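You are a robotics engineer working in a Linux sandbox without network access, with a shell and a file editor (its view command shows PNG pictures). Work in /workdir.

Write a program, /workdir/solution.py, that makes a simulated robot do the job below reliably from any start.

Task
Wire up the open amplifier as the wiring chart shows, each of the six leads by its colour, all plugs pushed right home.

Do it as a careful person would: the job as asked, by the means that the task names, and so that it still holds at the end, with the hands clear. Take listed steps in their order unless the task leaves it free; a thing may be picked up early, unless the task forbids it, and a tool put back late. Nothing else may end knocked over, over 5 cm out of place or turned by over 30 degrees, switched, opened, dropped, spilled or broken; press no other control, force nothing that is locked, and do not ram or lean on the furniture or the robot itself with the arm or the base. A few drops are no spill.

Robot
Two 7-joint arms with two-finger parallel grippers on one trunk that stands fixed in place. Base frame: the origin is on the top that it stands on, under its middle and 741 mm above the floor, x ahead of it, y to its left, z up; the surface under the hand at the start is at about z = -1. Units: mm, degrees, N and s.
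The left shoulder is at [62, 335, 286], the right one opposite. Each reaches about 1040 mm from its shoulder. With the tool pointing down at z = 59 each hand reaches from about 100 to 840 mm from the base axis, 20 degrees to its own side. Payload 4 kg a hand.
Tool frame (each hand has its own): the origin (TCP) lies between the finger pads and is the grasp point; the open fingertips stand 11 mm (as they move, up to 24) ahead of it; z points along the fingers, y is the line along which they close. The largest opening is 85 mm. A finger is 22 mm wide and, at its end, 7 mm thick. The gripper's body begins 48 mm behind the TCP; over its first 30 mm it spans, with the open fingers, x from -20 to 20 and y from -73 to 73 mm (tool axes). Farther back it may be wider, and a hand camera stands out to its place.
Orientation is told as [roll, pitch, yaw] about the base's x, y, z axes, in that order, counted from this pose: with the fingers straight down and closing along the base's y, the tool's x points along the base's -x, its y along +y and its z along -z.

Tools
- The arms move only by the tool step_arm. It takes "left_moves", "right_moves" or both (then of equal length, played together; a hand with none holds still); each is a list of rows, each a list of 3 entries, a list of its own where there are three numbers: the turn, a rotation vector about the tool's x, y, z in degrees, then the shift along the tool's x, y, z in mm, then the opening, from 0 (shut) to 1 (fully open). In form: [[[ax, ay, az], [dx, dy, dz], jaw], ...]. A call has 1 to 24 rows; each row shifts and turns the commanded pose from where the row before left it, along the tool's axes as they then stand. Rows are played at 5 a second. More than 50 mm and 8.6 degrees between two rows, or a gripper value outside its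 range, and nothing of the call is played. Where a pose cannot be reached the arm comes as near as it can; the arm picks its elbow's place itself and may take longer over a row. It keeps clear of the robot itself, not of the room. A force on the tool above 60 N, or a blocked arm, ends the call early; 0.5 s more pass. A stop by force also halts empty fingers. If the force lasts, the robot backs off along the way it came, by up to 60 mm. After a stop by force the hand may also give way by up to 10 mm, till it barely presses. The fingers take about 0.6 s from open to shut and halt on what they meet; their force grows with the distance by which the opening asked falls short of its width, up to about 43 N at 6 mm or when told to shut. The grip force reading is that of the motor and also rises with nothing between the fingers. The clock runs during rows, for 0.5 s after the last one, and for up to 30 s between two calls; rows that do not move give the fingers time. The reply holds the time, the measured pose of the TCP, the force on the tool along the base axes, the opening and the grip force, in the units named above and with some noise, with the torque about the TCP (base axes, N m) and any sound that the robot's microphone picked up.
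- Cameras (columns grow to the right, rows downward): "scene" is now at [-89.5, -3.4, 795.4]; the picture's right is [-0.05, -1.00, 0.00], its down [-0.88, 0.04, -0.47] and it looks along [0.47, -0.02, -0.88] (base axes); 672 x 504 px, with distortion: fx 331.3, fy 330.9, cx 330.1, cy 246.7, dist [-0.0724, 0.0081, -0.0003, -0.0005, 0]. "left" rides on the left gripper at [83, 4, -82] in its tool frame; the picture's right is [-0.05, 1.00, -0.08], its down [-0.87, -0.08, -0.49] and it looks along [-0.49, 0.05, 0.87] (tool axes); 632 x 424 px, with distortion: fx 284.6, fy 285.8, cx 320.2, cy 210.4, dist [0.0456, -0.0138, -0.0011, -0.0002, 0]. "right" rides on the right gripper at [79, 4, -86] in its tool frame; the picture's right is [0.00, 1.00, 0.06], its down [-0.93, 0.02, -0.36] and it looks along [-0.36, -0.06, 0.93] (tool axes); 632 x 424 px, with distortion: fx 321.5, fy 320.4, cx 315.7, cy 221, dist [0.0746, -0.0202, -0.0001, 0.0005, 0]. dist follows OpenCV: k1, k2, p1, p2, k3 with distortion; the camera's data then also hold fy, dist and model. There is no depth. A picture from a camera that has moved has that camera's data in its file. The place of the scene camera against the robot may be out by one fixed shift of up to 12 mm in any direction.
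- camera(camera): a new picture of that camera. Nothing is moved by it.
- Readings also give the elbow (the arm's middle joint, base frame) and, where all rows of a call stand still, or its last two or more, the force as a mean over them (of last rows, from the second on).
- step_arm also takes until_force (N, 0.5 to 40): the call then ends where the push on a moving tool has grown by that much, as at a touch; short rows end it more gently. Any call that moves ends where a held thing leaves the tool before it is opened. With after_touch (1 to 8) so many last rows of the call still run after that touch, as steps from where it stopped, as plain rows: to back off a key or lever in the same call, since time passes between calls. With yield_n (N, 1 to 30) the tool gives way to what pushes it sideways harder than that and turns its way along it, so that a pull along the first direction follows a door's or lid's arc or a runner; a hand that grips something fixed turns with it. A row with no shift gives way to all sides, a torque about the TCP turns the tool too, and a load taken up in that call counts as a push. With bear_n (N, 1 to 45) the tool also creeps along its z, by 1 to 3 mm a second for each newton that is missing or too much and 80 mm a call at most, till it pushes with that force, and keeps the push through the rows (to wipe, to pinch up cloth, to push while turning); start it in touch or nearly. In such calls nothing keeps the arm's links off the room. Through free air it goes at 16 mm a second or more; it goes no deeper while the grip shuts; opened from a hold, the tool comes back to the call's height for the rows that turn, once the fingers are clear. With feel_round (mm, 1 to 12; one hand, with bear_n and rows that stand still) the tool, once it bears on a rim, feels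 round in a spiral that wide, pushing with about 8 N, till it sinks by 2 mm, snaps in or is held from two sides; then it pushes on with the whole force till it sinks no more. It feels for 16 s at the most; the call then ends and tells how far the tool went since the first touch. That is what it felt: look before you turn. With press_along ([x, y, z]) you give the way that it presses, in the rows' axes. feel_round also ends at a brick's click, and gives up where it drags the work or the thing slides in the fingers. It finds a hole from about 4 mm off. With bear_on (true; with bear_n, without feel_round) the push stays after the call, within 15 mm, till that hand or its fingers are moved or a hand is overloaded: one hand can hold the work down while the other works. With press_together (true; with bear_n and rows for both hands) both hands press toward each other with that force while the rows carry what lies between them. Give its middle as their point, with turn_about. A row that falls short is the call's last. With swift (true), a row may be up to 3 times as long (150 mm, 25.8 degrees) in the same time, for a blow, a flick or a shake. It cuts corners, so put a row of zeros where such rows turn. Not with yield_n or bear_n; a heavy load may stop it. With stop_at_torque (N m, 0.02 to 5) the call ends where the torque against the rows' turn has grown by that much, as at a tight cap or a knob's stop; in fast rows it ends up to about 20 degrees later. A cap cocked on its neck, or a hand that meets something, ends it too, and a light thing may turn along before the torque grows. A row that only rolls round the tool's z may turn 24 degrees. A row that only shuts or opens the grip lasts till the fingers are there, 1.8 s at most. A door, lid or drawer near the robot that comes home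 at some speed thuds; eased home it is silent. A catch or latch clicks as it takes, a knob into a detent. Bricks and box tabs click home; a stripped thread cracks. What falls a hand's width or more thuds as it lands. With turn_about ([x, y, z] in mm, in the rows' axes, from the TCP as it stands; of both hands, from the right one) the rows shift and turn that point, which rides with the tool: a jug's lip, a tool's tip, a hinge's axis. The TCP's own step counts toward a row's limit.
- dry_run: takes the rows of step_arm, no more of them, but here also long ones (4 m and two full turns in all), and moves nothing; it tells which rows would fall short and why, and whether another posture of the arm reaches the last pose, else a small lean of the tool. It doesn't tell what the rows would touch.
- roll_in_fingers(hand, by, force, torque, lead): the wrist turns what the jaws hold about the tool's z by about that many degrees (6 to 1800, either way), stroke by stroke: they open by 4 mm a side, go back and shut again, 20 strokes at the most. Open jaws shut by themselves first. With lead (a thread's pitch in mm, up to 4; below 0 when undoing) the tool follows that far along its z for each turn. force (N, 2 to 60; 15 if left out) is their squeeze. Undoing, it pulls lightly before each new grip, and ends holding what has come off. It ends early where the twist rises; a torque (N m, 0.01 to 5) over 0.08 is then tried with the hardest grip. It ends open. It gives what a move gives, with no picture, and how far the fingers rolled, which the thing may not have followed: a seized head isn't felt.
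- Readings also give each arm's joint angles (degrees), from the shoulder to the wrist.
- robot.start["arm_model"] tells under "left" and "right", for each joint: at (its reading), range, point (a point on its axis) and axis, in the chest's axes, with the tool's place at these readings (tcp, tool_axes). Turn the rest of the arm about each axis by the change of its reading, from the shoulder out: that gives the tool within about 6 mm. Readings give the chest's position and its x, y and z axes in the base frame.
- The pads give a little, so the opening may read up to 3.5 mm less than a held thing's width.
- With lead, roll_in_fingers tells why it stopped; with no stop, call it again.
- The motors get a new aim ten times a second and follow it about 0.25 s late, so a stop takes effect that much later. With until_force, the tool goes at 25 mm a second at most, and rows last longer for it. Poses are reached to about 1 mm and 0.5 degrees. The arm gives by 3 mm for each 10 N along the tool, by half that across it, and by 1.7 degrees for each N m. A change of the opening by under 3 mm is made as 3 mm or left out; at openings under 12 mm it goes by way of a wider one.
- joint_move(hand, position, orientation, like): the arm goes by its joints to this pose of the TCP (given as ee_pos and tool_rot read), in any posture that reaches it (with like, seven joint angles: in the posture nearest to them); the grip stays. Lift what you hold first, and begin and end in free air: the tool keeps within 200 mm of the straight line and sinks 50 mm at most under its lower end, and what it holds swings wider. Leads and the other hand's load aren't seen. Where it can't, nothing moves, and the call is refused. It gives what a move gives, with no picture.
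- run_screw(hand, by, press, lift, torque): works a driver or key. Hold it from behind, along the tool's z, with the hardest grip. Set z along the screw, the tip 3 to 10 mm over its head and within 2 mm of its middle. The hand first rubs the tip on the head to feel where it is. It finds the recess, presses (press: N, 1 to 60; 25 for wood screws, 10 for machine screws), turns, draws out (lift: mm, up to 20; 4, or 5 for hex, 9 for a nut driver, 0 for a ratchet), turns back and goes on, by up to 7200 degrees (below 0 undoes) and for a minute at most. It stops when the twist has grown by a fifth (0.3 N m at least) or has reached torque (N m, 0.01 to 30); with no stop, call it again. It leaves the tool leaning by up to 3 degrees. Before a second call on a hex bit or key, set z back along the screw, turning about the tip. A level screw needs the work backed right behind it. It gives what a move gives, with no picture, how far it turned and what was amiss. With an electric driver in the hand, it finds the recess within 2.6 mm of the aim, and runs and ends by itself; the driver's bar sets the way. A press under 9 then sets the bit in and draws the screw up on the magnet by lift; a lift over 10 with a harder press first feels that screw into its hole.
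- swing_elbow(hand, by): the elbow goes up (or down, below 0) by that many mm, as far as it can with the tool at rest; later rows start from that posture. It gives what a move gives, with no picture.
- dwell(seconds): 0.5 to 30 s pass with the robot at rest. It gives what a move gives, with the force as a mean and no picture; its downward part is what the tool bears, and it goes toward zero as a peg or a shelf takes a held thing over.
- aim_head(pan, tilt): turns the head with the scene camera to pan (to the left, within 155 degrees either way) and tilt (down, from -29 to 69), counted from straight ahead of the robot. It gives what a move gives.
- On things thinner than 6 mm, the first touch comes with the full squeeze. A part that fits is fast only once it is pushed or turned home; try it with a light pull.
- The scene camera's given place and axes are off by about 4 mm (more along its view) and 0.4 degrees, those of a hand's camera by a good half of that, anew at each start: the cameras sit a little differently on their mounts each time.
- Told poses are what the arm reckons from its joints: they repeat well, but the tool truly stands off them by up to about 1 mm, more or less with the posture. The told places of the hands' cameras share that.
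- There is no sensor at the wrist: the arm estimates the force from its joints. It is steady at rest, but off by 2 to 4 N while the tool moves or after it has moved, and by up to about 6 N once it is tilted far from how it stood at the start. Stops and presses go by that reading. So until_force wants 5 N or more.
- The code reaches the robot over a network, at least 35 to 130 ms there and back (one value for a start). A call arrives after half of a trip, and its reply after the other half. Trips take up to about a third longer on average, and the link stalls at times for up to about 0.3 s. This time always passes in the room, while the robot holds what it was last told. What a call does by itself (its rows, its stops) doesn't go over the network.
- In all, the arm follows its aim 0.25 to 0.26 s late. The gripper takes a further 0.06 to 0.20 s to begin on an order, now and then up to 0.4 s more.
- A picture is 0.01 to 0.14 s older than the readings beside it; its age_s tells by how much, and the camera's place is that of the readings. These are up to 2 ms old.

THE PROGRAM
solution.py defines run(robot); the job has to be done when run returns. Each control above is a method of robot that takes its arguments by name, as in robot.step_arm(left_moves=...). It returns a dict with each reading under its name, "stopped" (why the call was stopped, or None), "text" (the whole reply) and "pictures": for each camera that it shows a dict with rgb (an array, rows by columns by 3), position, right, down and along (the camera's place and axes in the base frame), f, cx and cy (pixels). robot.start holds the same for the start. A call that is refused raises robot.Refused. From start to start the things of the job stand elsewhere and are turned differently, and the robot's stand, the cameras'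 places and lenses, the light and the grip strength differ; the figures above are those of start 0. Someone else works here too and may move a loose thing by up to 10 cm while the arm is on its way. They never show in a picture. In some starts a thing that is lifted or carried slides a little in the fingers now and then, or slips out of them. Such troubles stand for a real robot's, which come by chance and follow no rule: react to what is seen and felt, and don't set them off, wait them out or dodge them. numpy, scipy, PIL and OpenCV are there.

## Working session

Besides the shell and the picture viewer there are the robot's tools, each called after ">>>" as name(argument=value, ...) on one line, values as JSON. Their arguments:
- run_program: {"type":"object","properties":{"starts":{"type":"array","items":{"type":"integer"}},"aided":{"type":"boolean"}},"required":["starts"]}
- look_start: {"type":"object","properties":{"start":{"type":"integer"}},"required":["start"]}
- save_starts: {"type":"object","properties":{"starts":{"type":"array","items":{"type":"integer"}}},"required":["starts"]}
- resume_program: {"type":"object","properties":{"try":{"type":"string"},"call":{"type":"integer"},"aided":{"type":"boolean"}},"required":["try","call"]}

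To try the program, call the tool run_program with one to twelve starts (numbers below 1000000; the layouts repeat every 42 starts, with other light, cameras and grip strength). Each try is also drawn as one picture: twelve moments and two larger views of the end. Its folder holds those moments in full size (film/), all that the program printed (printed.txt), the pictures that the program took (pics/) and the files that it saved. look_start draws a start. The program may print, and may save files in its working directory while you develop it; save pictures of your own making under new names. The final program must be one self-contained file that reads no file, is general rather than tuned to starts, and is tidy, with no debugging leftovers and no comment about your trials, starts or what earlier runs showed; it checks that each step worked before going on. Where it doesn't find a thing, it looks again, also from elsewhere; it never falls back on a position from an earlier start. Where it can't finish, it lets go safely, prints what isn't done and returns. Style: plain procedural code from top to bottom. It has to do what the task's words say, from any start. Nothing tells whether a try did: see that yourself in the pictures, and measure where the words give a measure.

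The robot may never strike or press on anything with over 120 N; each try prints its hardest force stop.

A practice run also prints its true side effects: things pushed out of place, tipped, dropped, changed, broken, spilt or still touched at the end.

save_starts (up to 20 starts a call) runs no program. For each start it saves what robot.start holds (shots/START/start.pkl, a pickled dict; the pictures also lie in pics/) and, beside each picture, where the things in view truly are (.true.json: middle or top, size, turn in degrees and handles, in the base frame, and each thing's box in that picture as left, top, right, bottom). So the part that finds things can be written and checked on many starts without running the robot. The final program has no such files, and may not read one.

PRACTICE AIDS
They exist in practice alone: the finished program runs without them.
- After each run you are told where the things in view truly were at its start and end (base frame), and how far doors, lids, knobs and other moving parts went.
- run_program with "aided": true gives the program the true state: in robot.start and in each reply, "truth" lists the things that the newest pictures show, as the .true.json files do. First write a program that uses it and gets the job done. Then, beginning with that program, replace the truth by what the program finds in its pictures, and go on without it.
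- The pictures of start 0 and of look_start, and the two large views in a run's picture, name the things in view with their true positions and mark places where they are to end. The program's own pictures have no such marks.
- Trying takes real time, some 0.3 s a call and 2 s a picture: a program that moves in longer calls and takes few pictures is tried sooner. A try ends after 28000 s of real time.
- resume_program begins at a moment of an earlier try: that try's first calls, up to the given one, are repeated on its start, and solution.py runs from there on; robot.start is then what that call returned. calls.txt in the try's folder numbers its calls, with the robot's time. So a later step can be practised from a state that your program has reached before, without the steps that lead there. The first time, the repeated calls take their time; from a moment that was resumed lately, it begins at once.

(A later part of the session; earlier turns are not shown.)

```bash
cd /workdir; cat src/30_see.py
```

```text
# ---------------------------------------------------------------- pictures

# The middle of what a hand's camera sees past the fingers, in the tool's axes.
SIGHT = unit([-0.21, 0.0, 1.0])


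def as_view(camera, told):
    view = SimpleNamespace(camera=camera, rgb=np.asarray(told["rgb"], np.float32), place=np.array(told["position"]),
                           axes=np.array([told["right"], told["down"], told["along"]]),
                           focal=np.array([told["f"], told.get("fy", told["f"])]),
                           centre=np.array([told["cx"], told["cy"]]), dist=told.get("dist", np.zeros(5)))
    view.free = np.ones(view.rgb.shape[:2], np.uint8)
    if camera in HANDS:
        p, R = measured_pose(camera)
        half = W.reading[camera + "_finger_gap"] / 2
        tip = FINGERTIP - 12 * (2 * half / FULL_GAP) ** 2
        pad = box_points((-12, 12), (half - 0.5, half + 10), (tip - 38, tip + 1), 99)
        knuckle = box_points((-18, 18), (half + 2, half + 26), (tip - 56, tip - 40), 99)
        link = np.vstack([knuckle, box_points((-19, 19), (14, 58 + half / 2), (-62, -56), 99)])
        for part in (pad, np.vstack([pad[pad[:, 2] < 0], knuckle]), link):
            for way in (1, -1):
                outline = project(view, p + (part * [1, way, 1]) @ R.T)
                cv2.fillConvexPoly(view.free, cv2.convexHull(np.rint(outline).astype(np.int32)), 0)
    return view


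def take(camera):
    return as_view(camera, W.robot.camera(camera=camera)["pictures"][camera])


def project(view, points):
    """Pixels of base-frame points, with what is known of the error in the camera's mounting taken out."""
    fix = W.camera_fix[view.camera]
    seen = ((points - view.place) @ view.axes.T - fix[:3]) @ Rotation.from_rotvec(fix[3:]).as_matrix()
    x, y = np.moveaxis(np.clip(seen[..., :2] / np.maximum(seen[..., 2:], 1e-3), -1.6, 1.6), -1, 0)
    k1, k2, p1, p2, k3 = view.dist
    r2 = x * x + y * y
    radial = 1 + r2 * (k1 + r2 * (k2 + r2 * k3))
    return view.centre + view.focal * np.stack([x * radial + 2 * p1 * x * y + p2 * (r2 + 2 * x * x),
                                                y * radial + p1 * (r2 + 2 * y * y) + 2 * p2 * x * y], -1)


def sample(view, points):
    """The colours at a sheet of points, and which of the points are in the picture and not behind the fingers."""
    pixels = project(view, points).astype(np.float32)
    return (cv2.remap(view.rgb, pixels, None, cv2.INTER_LINEAR, borderMode=cv2.BORDER_REPLICATE),
            cv2.remap(view.free, pixels, None, cv2.INTER_NEAREST) > 0)


def in_sight(eye, points):
    """Whether nothing that is known to stand on the bench lies between low points and an eye."""
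    ray = eye - points
    clear = np.ones(ray.shape[:-1], bool)
    for rise in (0, 12, 24, 32, 52, 100, 170, 260):
        on_ray = points + ray * np.minimum(rise / ray[..., 2:], 1)
        clear &= W.heights[0][cells(on_ray)] < on_ray[..., 2] - W.bench + (-4 if rise else 1)
    return clear


def go_and_look(hand, target, distance, sight=-UP, yaw=None):
    """A picture of a point, taken as nearly as may be along the given line of sight and with the given yaw."""
    g = grid(np.radians(np.arange(0, 360, 20)), (-0.5, -0.25, 0, 0.25, 0.5), (-0.5, -0.25, 0, 0.25, 0.5), (1, 1.25))
    g = g.reshape(-1, 4)
    level = turn(UP, g[:, 0]) @ TOOL_DOWN
    along = unit(unit(sight) + at_height(g[:, 1:3], 0.0))
    spin = np.cross(level @ SIGHT, along)
    R = Rotation.from_rotvec(unit(spin) * np.arcsin(norm(spin))[:, None]).as_matrix() @ level
    eye = target - distance * g[:, 3:] * along
    p = eye - R @ W.camera_mount[hand]
    q, cost = postures(hand, p, R)
    tips, body, loops = hand_clearance(hand, p, R, FULL_GAP)
    cost += np.where((np.minimum(tips, body) > 35) & (loops > 10) & in_sight(eye, target), 0, np.inf)
    cost += 4 * norm(g[:, 1:3]) + 4 * g[:, 3] + np.abs(q - joints(hand)).max(-1) / 90
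    if yaw is not None:
        cost -= 3 * np.cos(g[:, 0] - yaw)
    for i in np.argsort(cost)[:8]:
        if np.isfinite(cost[i]) and go_to(hand, p[i], R[i]):
            if W.gap[hand] < FULL_GAP:
                set_gap(hand, FULL_GAP)
            return take(hand)
    return None


# ---------------------------------------------------------------- the amplifier and its chart

def features(rgb):
    """Two colour differences and the local contrast: what stays the same under any light."""
    log = np.log(rgb.astype(np.float32) + 12)
    light = 0.6 * log.mean(-1)
    return np.dstack([log[..., 0] - log[..., 1], log[..., 2] - log[..., 1], light - cv2.blur(light, (15, 15))])


def drawing(xy, as_chart):
    """How the amplifier, or its drawing on the chart, looks at nominal places."""
    rgb = np.full(xy.shape[:-1] + (3,), 240 if as_chart else 120, np.float32)
    if as_chart:
        rgb[in_box(xy, CASE_PARTS[0][0])] = 205
    for box, colour in BOARDS:
        rgb[in_box(xy, box)] = 0.45 * np.array(colour) + 125 if as_chart else colour
    if not as_chart:
        rgb[np.abs(xy[..., None, :] - SOCKETS).max(-1).min(-1) < 9] = (190, 190, 175)
    return features(cv2.GaussianBlur(rgb, (0, 0), 1.5))


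def spot_amp(view):
    """Finds the amplifier roughly by the pattern of its boards."""
    xy = grid(np.arange(-40, 760, 3), np.arange(-600, 900, 3))
    seen = features(sample(view, at_height(xy, W.bench + 32))[0])
    patch = grid(np.arange(-180, 181, 3), np.arange(-180, 181, 3))
    finds = []
    for yaw in np.radians(np.arange(-45, 46, 3)):
        local = patch @ turn(UP, yaw)[:2, :2]
        mask = in_box(local, CASE_PARTS[0][0], -7).astype(np.float32)
        match = np.nan_to_num(cv2.matchTemplate(seen, drawing(local, False), cv2.TM_CCOEFF_NORMED, mask=mask),
                              posinf=0, neginf=0)
        finds.append((match.max(), yaw, xy[np.unravel_index(match.argmax(), match.shape)] + 180))
    score, yaw, middle = max(finds, key=lambda find: find[0])
    if score > 0.55:
        W.amp_yaw, W.amp_middle = yaw, middle
    return score > 0.55


def find_holes(view, search, sockets=None):
    """The empty sockets that the picture shows near where they are expected: numbers, pixels and colours."""
    step = 0.4
    span = step * np.arange(-round((search + 7.2) / step), round((search + 7.2) / step) + 1)
    radius = norm(grid(np.arange(-18, 19), np.arange(-18, 19))) * step
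    holes = []
    for socket in set(range(len(SOCKETS))) - set(W.seated) if sockets is None else sockets:
        rgb, free = sample(view, from_amp(SOCKETS[socket] + grid(span, span), SOCKET_HEIGHT))
        pattern = np.clip(radius - (2.3 if socket in JACK_SOCKETS else 3.25), -0.6, 0.6).astype(np.float32)
        match = cv2.matchTemplate(rgb.min(-1), pattern, cv2.TM_CCOEFF_NORMED)
        i, j = np.unravel_index(match.argmax(), match.shape)
        if match[i, j] < 0.8 or min(i, j) == 0 or max(i, j) == len(match) - 1 or not free[i:i + 37, j:j + 37].all():
            continue
        fine = [(a - c) / (2 * (a + c - 2 * b)) for a, b, c in (match[i - 1:i + 2, j], match[i, j - 1:j + 2])]
        place = SOCKETS[socket] + span[[i + 18, j + 18]] + step * np.array(fine)
        holes.append((socket, project(view, from_amp(place, SOCKET_HEIGHT)),
                      np.median(rgb[i:i + 37, j:j + 37][radius > 5], 0)))
    return holes


def hole_misses(view, holes, offset):
    return project(view, socket_top([hole[0] for hole in holes]) + offset) - [hole[1] for hole in holes]


def fit_amp(sightings, calibrate):
    """Fits the amplifier's place to the holes seen in pictures.

    With calibrate, also its size, the bench's height and the errors in the mounting of the hands' cameras.
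    """
    before = np.r_[W.amp_middle, 150 * W.amp_yaw, W.bench]
    spread = np.array([2.0, 2.0, 3.5, 0.004, 0.004, 0.004])

    def misses(x):
        W.amp_middle, W.amp_yaw = x[:2], x[2] / 150
        if calibrate:
            W.bench, W.scale = x[3], 1 + 0.06 * x[4]
            W.camera_fix.update(zip(HANDS, x[5:17].reshape(2, 6) * spread))
        return np.vstack([hole_misses(*seen, 0.5 * offset) for seen, offset in zip(sightings, x[17:].reshape(-1, 3))])

    fit = least_squares(lambda x: np.r_[misses(x).ravel() / 0.15, (x[:4] - before) / 20, x[4:]],
                        np.r_[before, np.zeros(13 + 3 * len(sightings))], loss="soft_l1", f_scale=2.0)
    return np.median(norm(misses(fit.x)))


def chart_points(xy, chart):
    slope = np.sin(chart.lean) * heading(chart.yaw) + np.cos(chart.lean) * UP
    return at_height(chart.foot, W.bench) + chart.scale * ((xy[..., :1] - CHART_SHEET[0]) * slope
                                                           + xy[..., 1:] * heading(chart.yaw + np.pi / 2))


def spot_chart(view):
    """Finds how the chart stands behind the amplifier."""
    xy = grid(np.arange(-99, 106, 3), np.arange(-168, 169, 3))

    def plain(image):
        return unit((image - image.mean((0, 1))).ravel())

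    def chart_of(x):
        return SimpleNamespace(foot=x[:2], yaw=x[2] / 200, scale=x[3] / 150, lean=x[4] / 200)

    def misses(x, blur):
        rgb = sample(view, chart_points(xy, chart_of(x)))[0]
        return np.r_[plain(features(cv2.GaussianBlur(rgb, (0, 0), blur))) - wanted, (x[3:] - (183, 105)) / 400]

    wanted = plain(drawing(xy, True))
    guesses = grid(W.amp_middle[0] + np.arange(90, 290, 20), W.amp_middle[1] + np.arange(-120, 121, 24),
                   [0], [183], [105]).reshape(-1, 5)
    fits = []
    for x in sorted(guesses, key=lambda x: norm(misses(x, 4)))[:3]:
        for blur in (3, 1.5):
            x = least_squares(lambda y: misses(y - 1000, blur), x + 1000, diff_step=1e-3, max_nfev=25).x - 1000
        fits.append((1 - norm(misses(x, 1.5)) ** 2 / 2, chart_of(x)))
    return max(fits, key=lambda fit: fit[0])


def read_chart(view, chart):
    """The two sockets of each colour, by the dots on the chart; None if any of them is in doubt."""
    rgb, free = sample(view, chart_points(SOCKETS[:, None] + grid((-2, 0, 2), (-2, 0, 2)).reshape(-1, 2), chart))
    unlike = norm(tint(view, np.median(rgb, 1))[:, None] - np.repeat(list(TINTS.values()), 2, 0))
    sockets, slots = linear_sum_assignment(unlike)
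    if not free.all() or (unlike[sockets, slots] > unlike.min(1) + 0.03).any():
        return None
    return {colour: tuple(sockets[slots // 2 == k].tolist()) for k, colour in enumerate(TINTS)}


# ---------------------------------------------------------------- the leads

TINTS = {"white": (-0.01, -0.01), "yellow": (0.195, 0.24), "red": (0.44, 0.02), "green": (-0.2, 0.2),
         "blue": (-0.24, -0.23), "purple": (0.005, -0.195)}
BENCH_TINT = np.array([-0.045, 0.012])
# What a cell of the ground map holds; the leads' colours count up from 1.
UNSEEN, FOREIGN, BARE = -2, -1, 0


def ground_code(colour):
    return 1 + list(TINTS).index(colour)


def tint(view, rgb):
    """Colours without their brightness, against the cream of the sockets."""
    balanced = rgb / W.white[view.camera] + 1
    return balanced @ np.array([[1, 0], [-0.5, 0.866], [-0.5, -0.866]]) / balanced.sum(-1, keepdims=True)


def likeness(view, rgb, free, colour, step):
    """For each point of a sheet, from 0 to 1, whether it has a lead's colour."""
    if colour == "white":
        light = (rgb / W.white[view.camera]).min(-1)
        filled = np.where(free, light, np.median(light[free]) if free.any() else 0)
        around = cv2.medianBlur(np.clip(filled, 1, 255).astype(np.uint8), 2 * int(30 / step) + 1)
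        strength = (light / around - 1) / 0.7
        astray = norm(tint(view, rgb) - TINTS[colour]) / 0.055
    else:
        seen, wanted = tint(view, rgb) - BENCH_TINT, TINTS[colour] - BENCH_TINT
        strength = seen @ wanted / (wanted @ wanted)
        astray = norm(seen - strength[..., None] * wanted) / (0.035 + 0.12 * norm(seen))
    return (np.clip((strength - 0.25) / 0.4, 0, 1) * np.clip((1.4 - astray) / 0.4, 0, 1) * free).astype(np.float32)


def paler_than_bench(view, rgb, free, points):
    """From 0 to 1, whether points lack the green of the bench behind them, as a white plug does even in the shade."""
    ray = points - view.place
    free = free & (W.heights[1][cells(view.place + ray * (W.bench - view.place[2]) / ray[..., 2:])] == 0)
    tints, light = tint(view, cv2.GaussianBlur(rgb, (0, 0), 1)), rgb.mean(-1)
    green = free & (norm(tints - BENCH_TINT) < np.minimum(norm(tints - TINTS["white"]), 0.04))
    if green.sum() < 500:
        return np.zeros(free.shape)
    bench = np.median(tints[green], 0)
    wanted = TINTS["white"] - bench
    pale = np.clip(((tints - bench) @ wanted / (wanted @ wanted) - 0.4) / 0.4, 0, 1)
    return pale * (free & (norm(tints - TINTS["white"]) < 0.05) & (light > 0.5 * np.median(light[green])))


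def plug_points(face, axis, places):
    """Points given as (along the axis from the face, to the left) on plugs that lie flat."""
    return face[..., None, :] + W.scale * (places[:, :1] * axis[..., None, :]
                                           + places[:, 1:] * np.cross(UP, axis)[..., None, :])


def find_plugs(colour, share, corner):
    """The plugs in a top view with one point to the millimetre: a body with a sleeve and a cord at one end."""
    thick = cv2.filter2D(share, -1, disc(4) / disc(4).sum())
    near_cord = cv2.dilate(share, disc(3))
    parts = ((share, (-22, -17, -12, -7, -3), (-4.5, 0, 4.5), 1.0), (share, (-27, -29, -31), (-1.5, 1.5), 0.5),
             (near_cord, (-36, -40, -44), (0,), 0.3), (share, (-22, -17, -12, -7, -3), (-9, 9), -0.7),
             (share, (3, 5), (-5.5, 5.5), -0.4), (share, (-29, -32), (-6.5, 6.5), -0.3), (share, (5, 16), (0,), -0.2))
    middles = 2 * np.argwhere(thick[::2, ::2] > 0.75)
    if not 0 < len(middles) < 4000:
        return []
    axis = heading(np.radians(np.arange(0, 360, 7.5)))
    face = at_height(middles, 0.0)[:, None] + PLUG_BODY / 2 * W.scale * axis
    means = []
    for image, along, across, _ in parts:
        points = plug_points(face, axis, grid(along, across).reshape(-1, 2))
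        means.append(ndimage.map_coordinates(image, [points[..., 0], points[..., 1]], order=1).mean(-1))
    score = sum(mean * part[3] for mean, part in zip(means, parts)) * (means[0] > 0.7) * (means[1] > 0.4)
    plugs = []
    while score.max() > 1.15:
        i, j = np.unravel_index(score.argmax(), score.shape)
        plugs.append(SimpleNamespace(colour=colour, face=corner + face[i, j], axis=axis[j], score=score[i, j]))
        score[segment_distance(middles, face[i, j, :2], (face[i, j] - 30 * axis[j])[:2]) < 9] = 0
    return plugs


def opened(mask, radius):
    """What is left of a mask where a disc of so many cells' radius fits into it."""
    return cv2.morphologyEx(mask.astype(np.uint8), cv2.MORPH_OPEN, disc(radius)) > 0


def survey(view):
    """Enters what a picture shows of the bench in the maps and in the list of loose plugs."""
    low, high = cells(view.place - 340), cells(view.place + 340)
    window = np.s_[low[0]:high[0], low[1]:high[1]]
    level = W.bench + PLUG_RADIUS * W.scale
    coarse = at_height(MAP_XY[window], level)
    seen = sample(view, coarse)[1] & (unit(view.place - coarse)[..., 2] > 0.64) & (off_case(coarse) < 330)
    seen &= in_sight(view.place, coarse) | W.clutter[window]
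    if not seen.any():
        return
    fine = coarse[0, 0] + at_height(grid(*(np.arange(2 * size) for size in seen.shape)), 0.0)
    rgb, free = sample(view, fine)
    free &= np.kron(ndimage.binary_dilation(seen, iterations=2), np.ones((2, 2), bool))
    tints = tint(view, cv2.blur(rgb, (5, 5))[::2, ::2])
    bench = np.median(np.vstack([tints[seen & (norm(tints - BENCH_TINT) < 0.035)], BENCH_TINT]), 0)
    off_bench = cv2.medianBlur(norm(tints - bench).astype(np.float32), 5)
    unknown = ((W.heights[0][window] == 0) | W.clutter[window]) & free[::2, ::2]
    wide = opened(ndimage.binary_fill_holes(opened(off_bench > 0.03, 2) & unknown), 8)
    things, _ = ndimage.label(wide)
    mere_loop = np.bincount(things.ravel(), off_bench.ravel() < 0.02) > 0.25 * np.bincount(things.ravel())
    wide = cv2.dilate((wide & ~mere_loop[things]).astype(np.uint8), disc(3)) > 0
    ground = np.where(off_bench < 0.03, BARE, FOREIGN)
    plugs = []
    for colour in TINTS:
        share = likeness(view, rgb, free, colour, 1.0)
        pieces, _ = ndimage.label(share > 0.3, np.ones((3, 3)))
        ground[((np.bincount(pieces.ravel()) > 40)[pieces] & (pieces > 0))[::2, ::2] & ~wide] = ground_code(colour)
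        for plug in find_plugs(colour, share, coarse[0, 0]):
            distance = norm(coarse - plug.face + 12 * plug.axis)
            alone = not wide[distance < 8].any() and (off_bench[distance < 35] < 0.03).mean() > 0.3
            if (alone or plug.score > 1.68) and (colour != "white" or seen[distance < 7].all()):
                plug.view = view
                plugs.append(plug)
    W.ground[window][seen] = ground[seen]
    whole = np.zeros_like(W.clutter)
    whole[window] = ndimage.binary_erosion(seen, iterations=3)
    kept = [old for old in W.plugs if not whole[cells([old.face, old.face - 35 * old.axis])].all()
            and all(norm(old.face - new.face) > 9 for new in plugs)]
    W.plugs = kept + plugs
    gaudy = ndimage.binary_fill_holes(opened(wide & (off_bench > 0.13), 2))
    for plug in W.plugs:
        gaudy &= norm(coarse - middle_of(plug)) > 32
    W.clutter[window][seen] = (gaudy & (off_case(coarse) > 60))[seen]


def middle_of(plug):
    return plug.face - PLUG_BODY / 2 * W.scale * plug.axis


def sight_plug(view, plug, search):
    """Fits a plug's outline to a picture.  Gives the eye, the ray to the plug's middle and the normal of the plane
    in which its axis is seen, or None if the picture shows no such plug there."""
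    ray = unit(middle_of(plug) - view.place)
    left = unit(np.cross(plug.axis, ray))
    slant = abs(ray @ plug.axis) / norm(np.cross(ray, plug.axis))
    places = grid(np.arange(-40, 36, 0.5), np.arange(-32, 32, 0.5))
    points = middle_of(plug) + W.scale * places @ [plug.axis, left]
    rgb, free = sample(view, points)
    used = free & in_box(places, (-20, 16, -9, 9), search)
    if slant > 1.5 or used.sum() < 1500:
        return None
    share = likeness(view, rgb, free, plug.colour, 0.5)
    if plug.colour == "white":
        share = np.maximum(share, paler_than_bench(view, rgb, free, points))
    share, places = share[used], places[used]

    def outline(x, every=1):
        along, across = ((places[::every] - x[:2]) @ turn(UP, x[2] / 20)[:2, :2]).T
        bulge = slant * np.sqrt(np.maximum(PLUG_RADIUS ** 2 - across ** 2, 0))
        body = np.maximum(np.abs(across) - PLUG_RADIUS, np.abs(along) - PLUG_BODY / 2 - bulge)
        tail = np.abs(across) - np.interp(-along - PLUG_BODY / 2, (0, PLUG_SLEEVE, 9, 12, 14), (4, 2.8, 1.5, 1.5, -2))
        return 1 / (1 + np.exp(np.minimum(body, np.maximum(tail, along)) / 0.45))

    guesses = grid(range(-6, 7, 3), np.linspace(-search, search, 7), np.linspace(-search, search, 5)).reshape(-1, 3)
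    guess = min(guesses, key=lambda x: norm(outline(x, 3) - share[::3]) ** 2 + 0.3 * x @ x)
    x = least_squares(lambda x: outline(x) - share, guess + 0.1, loss="soft_l1", f_scale=0.3).x
    if outline(x).sum() < 1330 or outline(x) @ share < 0.6 * outline(x).sum():
        return None
    ray = unit(middle_of(plug) + W.scale * x[:2] @ [plug.axis, left] - view.place)
    return view.place, ray, unit(np.cross(heading(x[2] / 20)[:2] @ [plug.axis, left], ray))


def refine_plug(views, plug, search=5):
    """A plug as some pictures show it, or None.  Its tilt and height are kept where the pictures don't tell them."""
    sights = [sight for sight in (sight_plug(view, plug, search) for view in views) if sight]
    if not sights:
        return None
    eyes, rays, normals = map(np.array, zip(*sights))
    before = np.r_[middle_of(plug), np.arctan2(plug.axis[1], plug.axis[0]), np.arcsin(plug.axis[2])]

    def axis_of(x):
        return np.cos(x[4]) * heading(x[3]) + np.sin(x[4]) * UP

    x = least_squares(lambda x: np.r_[np.cross(rays, x[:3] - eyes).ravel(), 50 * normals @ axis_of(x),
                                      (x - before) * (0, 0, 0.08, 0, 3)], before).x
    return SimpleNamespace(colour=plug.colour, face=x[:3] + PLUG_BODY / 2 * W.scale * axis_of(x), axis=axis_of(x),
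                           score=plug.score, view=plug.view, parallax=norm(normals[:, None] - normals).max())


def resting_height(tilt):
    """How high the middle of a plug is while its front edge is on the bench."""
    return W.bench + W.scale * (PLUG_BODY / 2 * np.abs(np.sin(tilt)) + PLUG_RADIUS * np.cos(tilt))


def measure_plug(hand, plug, views):
    """Looks at a plug from its sides, since its cord may hold it aslant.  Adds new pictures to the given ones."""
    left = unit(np.cross(UP, plug.axis))
    left *= np.sign(left @ (views[0].place - plug.face)) or 1
    found = None
    for sight in (None, 0.8 * left - UP, -0.8 * left - UP):
        if sight is not None:
            views += filter(None, [go_and_look(hand, middle_of(plug), 210, sight)])
        found = refine_plug(views, plug, 11)
        found = found and refine_plug(views, found)
        if found and found.parallax > 0.45:
            break
    if not found or found.parallax < 0.25:
        return found and refine_plug(views[:1], plug)
    middle, tilt = middle_of(found), np.arcsin(found.axis[2])
    if -0.05 < tilt < 0.1:
        found.axis, tilt = unit(found.axis * [1, 1, 0]), 0.0
    if middle[2] < resting_height(tilt) + 8 or not tilt:
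        middle[2] = resting_height(tilt)
    found.face = middle + PLUG_BODY / 2 * W.scale * found.axis
    return found


def gap_under_plug(view, colour, top):
    """How far above a socket's top the plug that stands in it ends, as seen from low down.
    Below that its pin shows, which is greyer than a coloured plug and darker than a white one."""
    toward = unit((view.place - top) * [1, 1, 0])
    heights = np.arange(7.6, -0.7, -0.2)
    front = top + PLUG_RADIUS * W.scale * turn(UP, np.linspace(-0.25, 0.25, 7)) @ toward + heights[:, None, None] * UP
    rgb = sample(view, front)[0].mean(1) + 10
    hue = norm(tint(view, rgb))
    own = np.log(rgb.mean(1)) + 10 * np.maximum(hue - 0.05, 0) if colour == "white" else 3 * np.minimum(hue, 0.15)
    falls = np.minimum(own[:-6], np.median(own[:6])) - own[6:]
    return heights[3 + falls.argmax()] if falls.max() > 0.12 else 0.0
```

```bash
cd /workdir; cat src/40_plan.py
```

```text
# ---------------------------------------------------------------- choosing grips and places

LEANS = np.array([35.0, 40.0, 45.0, 50.0, 55.0, 65.0, 75.0])
SIDES = np.radians(np.arange(0, 360, 10))
WAYS = np.radians(np.arange(0, 360, 12))
LANDING_DISTANCES = (180.0, 210.0, 240.0)
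# The first plug of a lead comes in this high over the sockets: low enough to leave the other one trailing far out.
TOW_HEIGHT = 42.0
# Nearer to the robot than this, the mast and the arms' bases leave a hand little room.
ROOMY_FROM = 160.0
# How far behind its face a plug is held: to be plugged in, to be moved, and by its cord.
GRIP_BACK, BODY_BACK, CORD_BACK = 19.3, 12.5, 39.0


def opening(back=GRIP_BACK, play=4.5):
    return 2 * ((CORD_RADIUS if back == CORD_BACK else PLUG_RADIUS) * W.scale + play)


def grip_point(plug, back):
    """Where a plug is pinched.  Its cord sags below its axis."""
    return plug.face - back * W.scale * plug.axis - 2.5 * UP * (back == CORD_BACK)


def on_bench(xy):
    return at_height(xy, resting_height(0.0))


def open_sockets(colour):
    return [socket for socket in W.wiring[colour] if socket not in W.seated]


def anchor_of(colour):
    """The socket that a half-done lead hangs on, or None."""
    return next((socket for socket in W.wiring[colour] if socket in W.seated), None)


def loose_plugs(colour):
    anchor = anchor_of(colour)
    plugs = [plug for plug in W.plugs if plug.colour == colour
             and (anchor is None or norm(plug.face - socket_top(anchor)) < CORD_LENGTH + 60)]
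    return sorted(plugs, key=lambda plug: -plug.score)[:len(open_sockets(colour))]


def crowding(hand, plug, p, R, gap):
    """The cost of the other plugs and cords that lie where the fingers come down."""
    tips = np.vstack([hand_points(hand, gap)[0], box_points((-11, 11), (-gap / 2, gap / 2), (14, FINGERTIP), 3)])
    tips = p[:, None] + tips @ np.swapaxes(R, 1, 2)
    low = tips[..., 2] < W.bench + 13
    ground = W.ground[cells(tips)]
    cost = 20 * (low & (ground > 0) & (ground != ground_code(plug.colour))).sum(1) / np.maximum(low.sum(1), 1)
    for near in (near for colour in TINTS for near in loose_plugs(colour) if near is not plug):
        ends = (near.face - np.array([[3], [PLUG_BODY - 1]]) * W.scale * near.axis)[:, :2]
        room = np.where(low, segment_distance(tips[..., :2], *ends), np.inf).min(1)
        cost += np.where(room > 4.5, np.maximum(8.5 - room, 0), np.inf)
    return cost


def rate_picks(hand, plug, back, leans, flips):
    """For ways to take hold of a plug: their postures, costs and the openings to come down with."""
    point = grip_point(plug, back)
    p, R = pick_pose(point, plug.axis, leans, flips)
    q, cost = rate_poses(hand, p, R, opening())
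    cost += 12 * max(1.68 - plug.score, 0)
    wide, narrow = crowding(hand, plug, p, R, opening()), crowding(hand, plug, p, R, opening(back, 2.5)) + 1
    tried = sum(3.0 * (np.abs(leans - lean) < 8) + 2 for who, where, lean in W.tried_grips
                if who == hand and norm(where - point) < 6)
    return q, cost + np.minimum(wide, narrow) + tried, np.where(wide <= narrow, opening(), opening(back, 2.5))


def seated_pose(top, side, lean):
    return grip_pose(top + GRIP_BACK * W.scale * UP, -UP, side, lean)


def rate_insertions(hand, socket):
    """Postures and costs, by lean and side, of holding a plug in a socket."""
    leans, sides = grid(LEANS, SIDES).reshape(-1, 2).T
    q, cost = rate_poses(hand, *seated_pose(socket_top(socket), heading(sides), leans), opening())
    cost += np.maximum(leans - 55, 0) / 6 + np.maximum(45 - leans, 0) / 12
    for away in socket_top(list(W.seated)) - socket_top(socket):
        hides_the_hole = (norm(away) < 70) & (norm(away - norm(away) * heading(sides)) < 13)
        cost += 3 * hides_the_hole
    cost += sum(2.0 * (heading(sides) @ side > 0.9) for who, where, side in W.tried_sides if (who, where) == (hand, socket))
    return q.reshape(len(LEANS), -1, 7), cost.reshape(len(LEANS), -1)


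def rate_lies(middles, axes, onward):
    """The cost of taking a plug from each of some places on the bench, given what follows for each hand and lean."""
    points = middles - (GRIP_BACK - BODY_BACK) * W.scale * axes
    least = np.full(len(points), np.inf)
    for hand in HANDS:
        for k in np.argsort(onward[hand]):
            todo = np.flatnonzero(least > onward[hand][k] + 0.3)
            if len(todo):
                cost = rate_poses(hand, *pick_pose(points[todo], axes[todo], LEANS[k]), opening())[1]
                least[todo] = np.minimum(least[todo], cost + onward[hand][k])
    return least


def ground_cost(colour, points):
    """How badly patches of points (the last axis but one) are taken up by other things."""
    ground = W.ground[cells(points)]
    blocked = ((W.heights[1][cells(points)] > 0) | (ground == FOREIGN)) & (off_case(points) > 14)
    return (15 * blocked + 30 * ((ground > 0) & (ground != ground_code(colour))) + (ground == UNSEEN)).mean(-1)


def rate_landings(colour, first, second):
    """The best places, counted from the first socket, to set down the lead's other plug, and their costs.
    From there its cord draws it in, and may hold it aslant where it climbs over the case's wall."""
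    top = socket_top(first)
    ways, spans, twists, aslant = grid(WAYS, (140, 160, 180), (-0.4, 0.4), (0, 1)).reshape(-1, 4).T
    middles = top + W.scale * spans[:, None] * heading(ways + twists / 2)
    tilt = aslant * np.clip((105 - off_case(middles)) / 130, 0, 0.5)
    middles[:, 2] = resting_height(tilt)
    axes = np.cos(tilt)[:, None] * heading(ways + twists) - np.sin(tilt)[:, None] * UP
    W.seated[first] = colour
    update_heights()
    lies = rate_lies(middles, axes, {hand: rate_insertions(hand, second)[1].min(1) for hand in HANDS})
    del W.seated[first]
    update_heights()

    def strip(start, end, half_width):
        return plug_points(top, heading(WAYS), grid(np.arange(start, end, 3),
                                                    np.arange(-half_width, half_width + 1, 3)).reshape(-1, 2))

    cost = ((np.minimum(lies, 12) + np.maximum(75 - off_case(middles), 0) / 12).reshape(len(WAYS), -1).mean(1)
            + ground_cost(colour, strip(110, 220, 36)) + 8 * (W.loops[cells(strip(10, 130, 9))] > 148 * W.scale).mean(1)
            + 10 * (W.heights[0][cells(strip(10, 200, 6))] > 68 * W.scale).any(1)
            + sum(3.0 * (heading(WAYS) @ unit(way) > 0.9) for where, way in W.tried_landings if where == first))
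    cost = np.concatenate([cost + ground_cost(colour, strip(170, far + 35, 45)) * (far - 135) / 140 + (240 - far) / 50
                           for far in LANDING_DISTANCES])
    best = np.argsort(cost)[:24]
    return W.scale * np.vstack([far * heading(WAYS) for far in LANDING_DISTANCES])[best], cost[best]


def rate_tows(hand, p, R, landings):
    """The cost of the hand's way in from each landing to each pose at a socket."""
    cost = np.zeros((len(p), len(landings)))
    for share, rise in ((1.0, 240), (0.85, TOW_HEIGHT), (0.55, TOW_HEIGHT), (0.25, TOW_HEIGHT)):
        i, j = np.nonzero(np.isfinite(cost))
        on_way = p[i] + share * landings[j] + rise * UP
        tips, body, _ = hand_clearance(hand, on_way, R[i], opening(play=0))
        cost[i, j] += (0.3 * postures(hand, on_way, R[i])[1] + 0.4 * np.sqrt(depth_in_loops(hand, on_way, R[i]))
                       + np.where(np.minimum(tips, body) > 5, 0, np.inf))
    return cost


def deliveries(colour):
    """For each hand and lean, the ways to put a plug of this lead into a socket."""
    sockets, anchor = open_sockets(colour), anchor_of(colour)
    found = {hand: [[] for _ in LEANS] for hand in HANDS}
    for socket in sockets:
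        landings, landing_cost = rate_landings(colour, socket, sum(sockets) - socket) if anchor is None else ([None], 0)
        for hand in HANDS:
            q, cost = rate_insertions(hand, socket)
            k, j = np.nonzero(np.isfinite(cost))
            sides = heading(SIDES[j])
            p, R = seated_pose(socket_top(socket), sides, LEANS[k])
            if anchor is None:
                extra = landing_cost + rate_tows(hand, p, R, landings) + 2.5 * np.maximum(sides @ unit(landings).T + 0.3, 0)
            else:
                extra = 3 * np.maximum(sides @ unit(socket_top(anchor) - socket_top(socket)), 0)[:, None]
            for i in np.flatnonzero(np.isfinite(extra.min(1))):
                found[hand][k[i]].append(SimpleNamespace(cost=cost[k[i], j[i]] + extra[i].min(), socket=socket,
                                                         side=sides[i], lean=LEANS[k[i]], q=q[k[i], j[i]], R=R[i],
                                                         landing=landings[extra[i].argmin()]))
    return found


def ranked(options, q):
    """The cost of the best delivery from a posture, and those that come close to it, the cheapest first.
    A plug whose lead is already plugged in should be turned little."""
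    costs = [option.cost + np.abs(option.q - q).max() / (80 if option.landing is None else 160) for option in options]
    return min(costs), [options[i] for i in np.argsort(costs) if costs[i] < min(costs) + 4]


def cheapest(plans):
    return min((plan for plan in plans if plan and np.isfinite(plan.cost)), key=lambda plan: plan.cost, default=None)


def best_pick(colour, options):
    """The cheapest grip with which a plug of this lead goes straight into a socket, or None."""
    picks = []
    for plug in loose_plugs(colour):
        for hand in HANDS:
            q, cost, gap = rate_picks(hand, plug, GRIP_BACK, LEANS, 1.0)
            for k in np.flatnonzero(np.isfinite(cost)):
                if options[hand][k]:
                    least, onward = ranked(options[hand][k], q[k])
                    picks.append(SimpleNamespace(kind="pick", cost=cost[k] + least, hand=hand, plug=plug, back=GRIP_BACK,
                                                 lean=LEANS[k], flip=1.0, gap=gap[k], onward=onward))
    return cheapest(picks)


def best_pull(colour, surcharge):
    """The cheapest grip with which the one seated plug of a lead is pulled out and delivered anew, or None."""
    socket, pulls = anchor_of(colour), []
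    del W.seated[socket]
    update_heights()
    options = deliveries(colour)
    for hand in HANDS:
        q, cost = rate_insertions(hand, socket)
        for k, j in enumerate(cost.argmin(1)):
            if np.isfinite(cost[k, j]) and options[hand][k]:
                least, onward = ranked(options[hand][k], q[k, j])
                pulls.append(SimpleNamespace(kind="pull", cost=surcharge + cost[k, j] + least, hand=hand,
                                             socket=socket, side=heading(SIDES[j]), lean=LEANS[k], onward=onward))
    W.seated[socket] = colour
    update_heights()
    return cheapest(pulls)


def rate_new_lies(plug, options):
    """Places and axes near a plug to which it may be moved, with the cost of going on from there."""
    anchor = anchor_of(plug.colour)
    yaws = np.radians(np.arange(0, 360, 20))
    xy = grid(np.arange(-275, 276, 25), np.arange(-275, 276, 25)).reshape(-1, 2)
    xy = plug.face[:2] + xy[norm(xy) <= 275]
    lane = np.linspace(middle_of(plug)[:2], xy, 40, axis=1)
    xy = xy[(W.heights[0][cells(lane[:, 6:])] < 30).all(1) & (W.ground[cells(xy)] >= BARE) & (off_case(xy) > 35)]
    middles, axes = on_bench(np.repeat(xy, len(yaws), 0)), heading(np.tile(yaws, len(xy)))
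    cost = norm(middles - plug.face) / 250 + np.maximum(ROOMY_FROM - middles[:, 0], 0) / 25
    cost += ground_cost(plug.colour, plug_points(middles, axes, grid(range(-44, 32, 4), range(-24, 25, 4)).reshape(-1, 2)))
    for near in (near for near in loose_plugs(plug.colour) if near is not plug):
        span = middles - middle_of(near)
        cost += np.maximum(150 - norm(span), 0) / 20 + 0.5 * (1 - (unit(span) * axes).sum(1))
    if anchor is not None:
        span = (middles - 20 * axes - socket_top(anchor)) * [1, 1, 0]
        bend = 1 - (unit(span) * axes).sum(1)
        cost += np.where(27 + np.hypot(norm(span), 80) + 25 * bend < CORD_LENGTH * W.scale, bend, np.inf)
    onward = {hand: np.array([min((option.cost for option in by_lean), default=np.inf) for by_lean in options[hand]])
              for hand in HANDS}
    ok = cost < 8
    lies = np.full(len(middles), np.inf)
    lies[ok] = rate_lies(middles[ok], axes[ok], onward)
    capped = np.minimum(lies, lies.min(initial=99) + 8).reshape(-1, len(yaws))
    return middles, axes, cost + 0.5 * lies + 0.25 * (np.roll(capped, 1, 1) + np.roll(capped, -1, 1)).ravel()


def best_move(colour, options, surcharge):
    """The cheapest way to lay a plug of this lead where it can be taken for its socket, or None."""
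    moves = []
    leans, flips = grid((-45, -25, 0, 25, 45), (1, -1)).reshape(-1, 2).T
    for plug in loose_plugs(colour):
        middles, axes, onward = rate_new_lies(plug, options)
        best = [i for i in np.argsort(onward)[:150] if np.isfinite(onward[i])]
        for hand, back in ((hand, back) for hand in HANDS for back in (BODY_BACK, CORD_BACK) if best):
            q, cost, gap = rate_picks(hand, plug, back, leans, flips)
            for k in np.flatnonzero(np.isfinite(cost)):
                p, R = pick_pose(middles[best] - (back - BODY_BACK) * W.scale * axes[best], axes[best], leans[k], flips[k])
                end_q, total = rate_poses(hand, p, R, opening())
                total += cost[k] + onward[best] + np.abs(end_q - q[k]).max(1) / 90 + 3 * (back == CORD_BACK)
                targets = [(p[i], R[i], end_q[i]) for i in np.argsort(total)[:5] if np.isfinite(total[i])]
                if targets:
                    moves.append(SimpleNamespace(kind="move", cost=surcharge + total.min(), hand=hand, plug=plug,
                                                 back=back, lean=leans[k], flip=flips[k], gap=gap[k], onward=targets))
    return cheapest(moves)


def cord_stretches(colour):
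    """Middles and directions of the places where a lead's cord has been seen to run alone and fairly straight."""
    pieces, _ = ndimage.label((W.ground == ground_code(colour)) & (W.heights[1] == 0), np.ones((3, 3)))
    cord = MAP_XY[(np.bincount(pieces.ravel()) > 60)[pieces] & (pieces > 0)]
    stretches = []
    for point in cord:
        near = cord[norm(cord - point) < 14]
        spread, ways = np.linalg.eigh(np.cov(near.T))
        if spread[0] < 4 and spread[1] > 45 and all(norm(point - done[0]) > 10 for done in stretches):
            stretches.append((near.mean(0), ways[:, 1]))
    middles, ways = np.reshape(stretches, (-1, 2, 2)).transpose(1, 0, 2)
    return at_height(middles, W.bench + CORD_RADIUS), at_height(ways, 0.0)


def best_drag(colour, surcharge):
    """The cheapest way to take a loose lead by its cord and draw it out into the open, or None."""
    drags = []
    leans, flips = grid((-45, -25, 0, 25, 45), (1, -1)).reshape(-1, 2).T
    ways, spans = grid(WAYS, (130, 180, 230, 280)).reshape(-1, 2).T
    pulls = spans[:, None] * heading(ways)
    for point, axis in zip(*cord_stretches(colour)):
        ends = point + pulls
        trail = plug_points(ends, heading(ways), grid(range(-130, 20, 5), range(-25, 26, 5)).reshape(-1, 2))
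        lane = plug_points(np.linspace(point, ends, 50, axis=1)[:, 5:], heading(ways)[:, None], grid([0], (-12, 0, 12))[0])
        room = (spans / 150 + ground_cost(colour, trail) + ground_cost(colour, lane).mean(1)
                + np.maximum(ROOMY_FROM + 20 - trail[..., 0], 0).mean(1) / 12 + np.maximum(70 - off_case(trail), 0).mean(1) / 6
                + np.where((W.heights[0][cells(lane)] > 0).any((1, 2)) | (W.ground[cells(ends)] < BARE), np.inf, 0))
        best = np.argsort(room)[:12]
        extra = (min([norm(middle_of(plug) - point) for plug in loose_plugs(colour)] + [100]) / 50
                 + sum(3.0 for _, where, _ in W.tried_grips if norm(where - point) < 12))
        for hand in HANDS:
            p, R = pick_pose(point, axis, leans, flips)
            q, cost = rate_poses(hand, p, R, opening())
            cost += crowding(hand, SimpleNamespace(colour=colour), p, R, opening()) + np.abs(leans) / 20 + extra
            for k in (k for k in np.argsort(cost)[:2] if np.isfinite(cost[k])):
                end_q, total = rate_poses(hand, p[k] + pulls[best] + 10 * UP, np.tile(R[k], (len(best), 1, 1)), opening())
                total += cost[k] + room[best] + np.where(np.abs(end_q - q[k]).max(1) < 110, 0, np.inf)
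                drags.append(SimpleNamespace(kind="drag", cost=surcharge + total.min(), hand=hand, point=point, p=p[k],
                                             R=R[k], pull=pulls[best[total.argmin()]]))
    return cheapest(drags)


def least_cost(options):
    return min((option.cost for hand in HANDS for by_lean in options[hand] for option in by_lean), default=40.0)


def best_step(colour):
    """The cheapest thing to do next with a lead, or None; and by how much it is dearer than the delivery alone.
    The longer a lead has been worked on in vain, the sooner it is laid out anew."""
    options, vain = deliveries(colour), W.vain_steps[colour]
    least, step = least_cost(options), best_pick(colour, options)
    for_moving, for_laying_out = 6 + 1.5 * vain.count("move"), 10 - 1.5 * len(vain)
    if step is None or step.cost > least + for_moving + 1:
        step = cheapest([step, best_move(colour, options, for_moving)])
    if step is None or step.cost > least + for_laying_out + 4:
        step = cheapest([step, best_drag(colour, least + for_laying_out) if anchor_of(colour) is None
                         else best_pull(colour, for_laying_out + 5)])
    return step, step.cost - least if step else np.inf


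def wiring_order():
    """The order of the leads in which the finished ones stand least in the way, chosen from the last one back."""
    def effort(colour, finished):
        W.seated = {socket: done for done in finished for socket in W.wiring[done]}
        W.ground = np.where(np.isin(ground, [ground_code(done) for done in finished]), BARE, ground)
        update_heights()
        return least_cost(deliveries(colour)) ** 2

    ground, colours = W.ground, []
    if_first = {colour: effort(colour, []) for colour in W.wiring}
    while if_first:
        colours.insert(0, min(if_first, key=lambda colour: effort(colour, set(if_first) - {colour}) - if_first[colour]))
        del if_first[colours[0]]
    W.seated, W.ground = {}, ground
    update_heights()
    return colours
```

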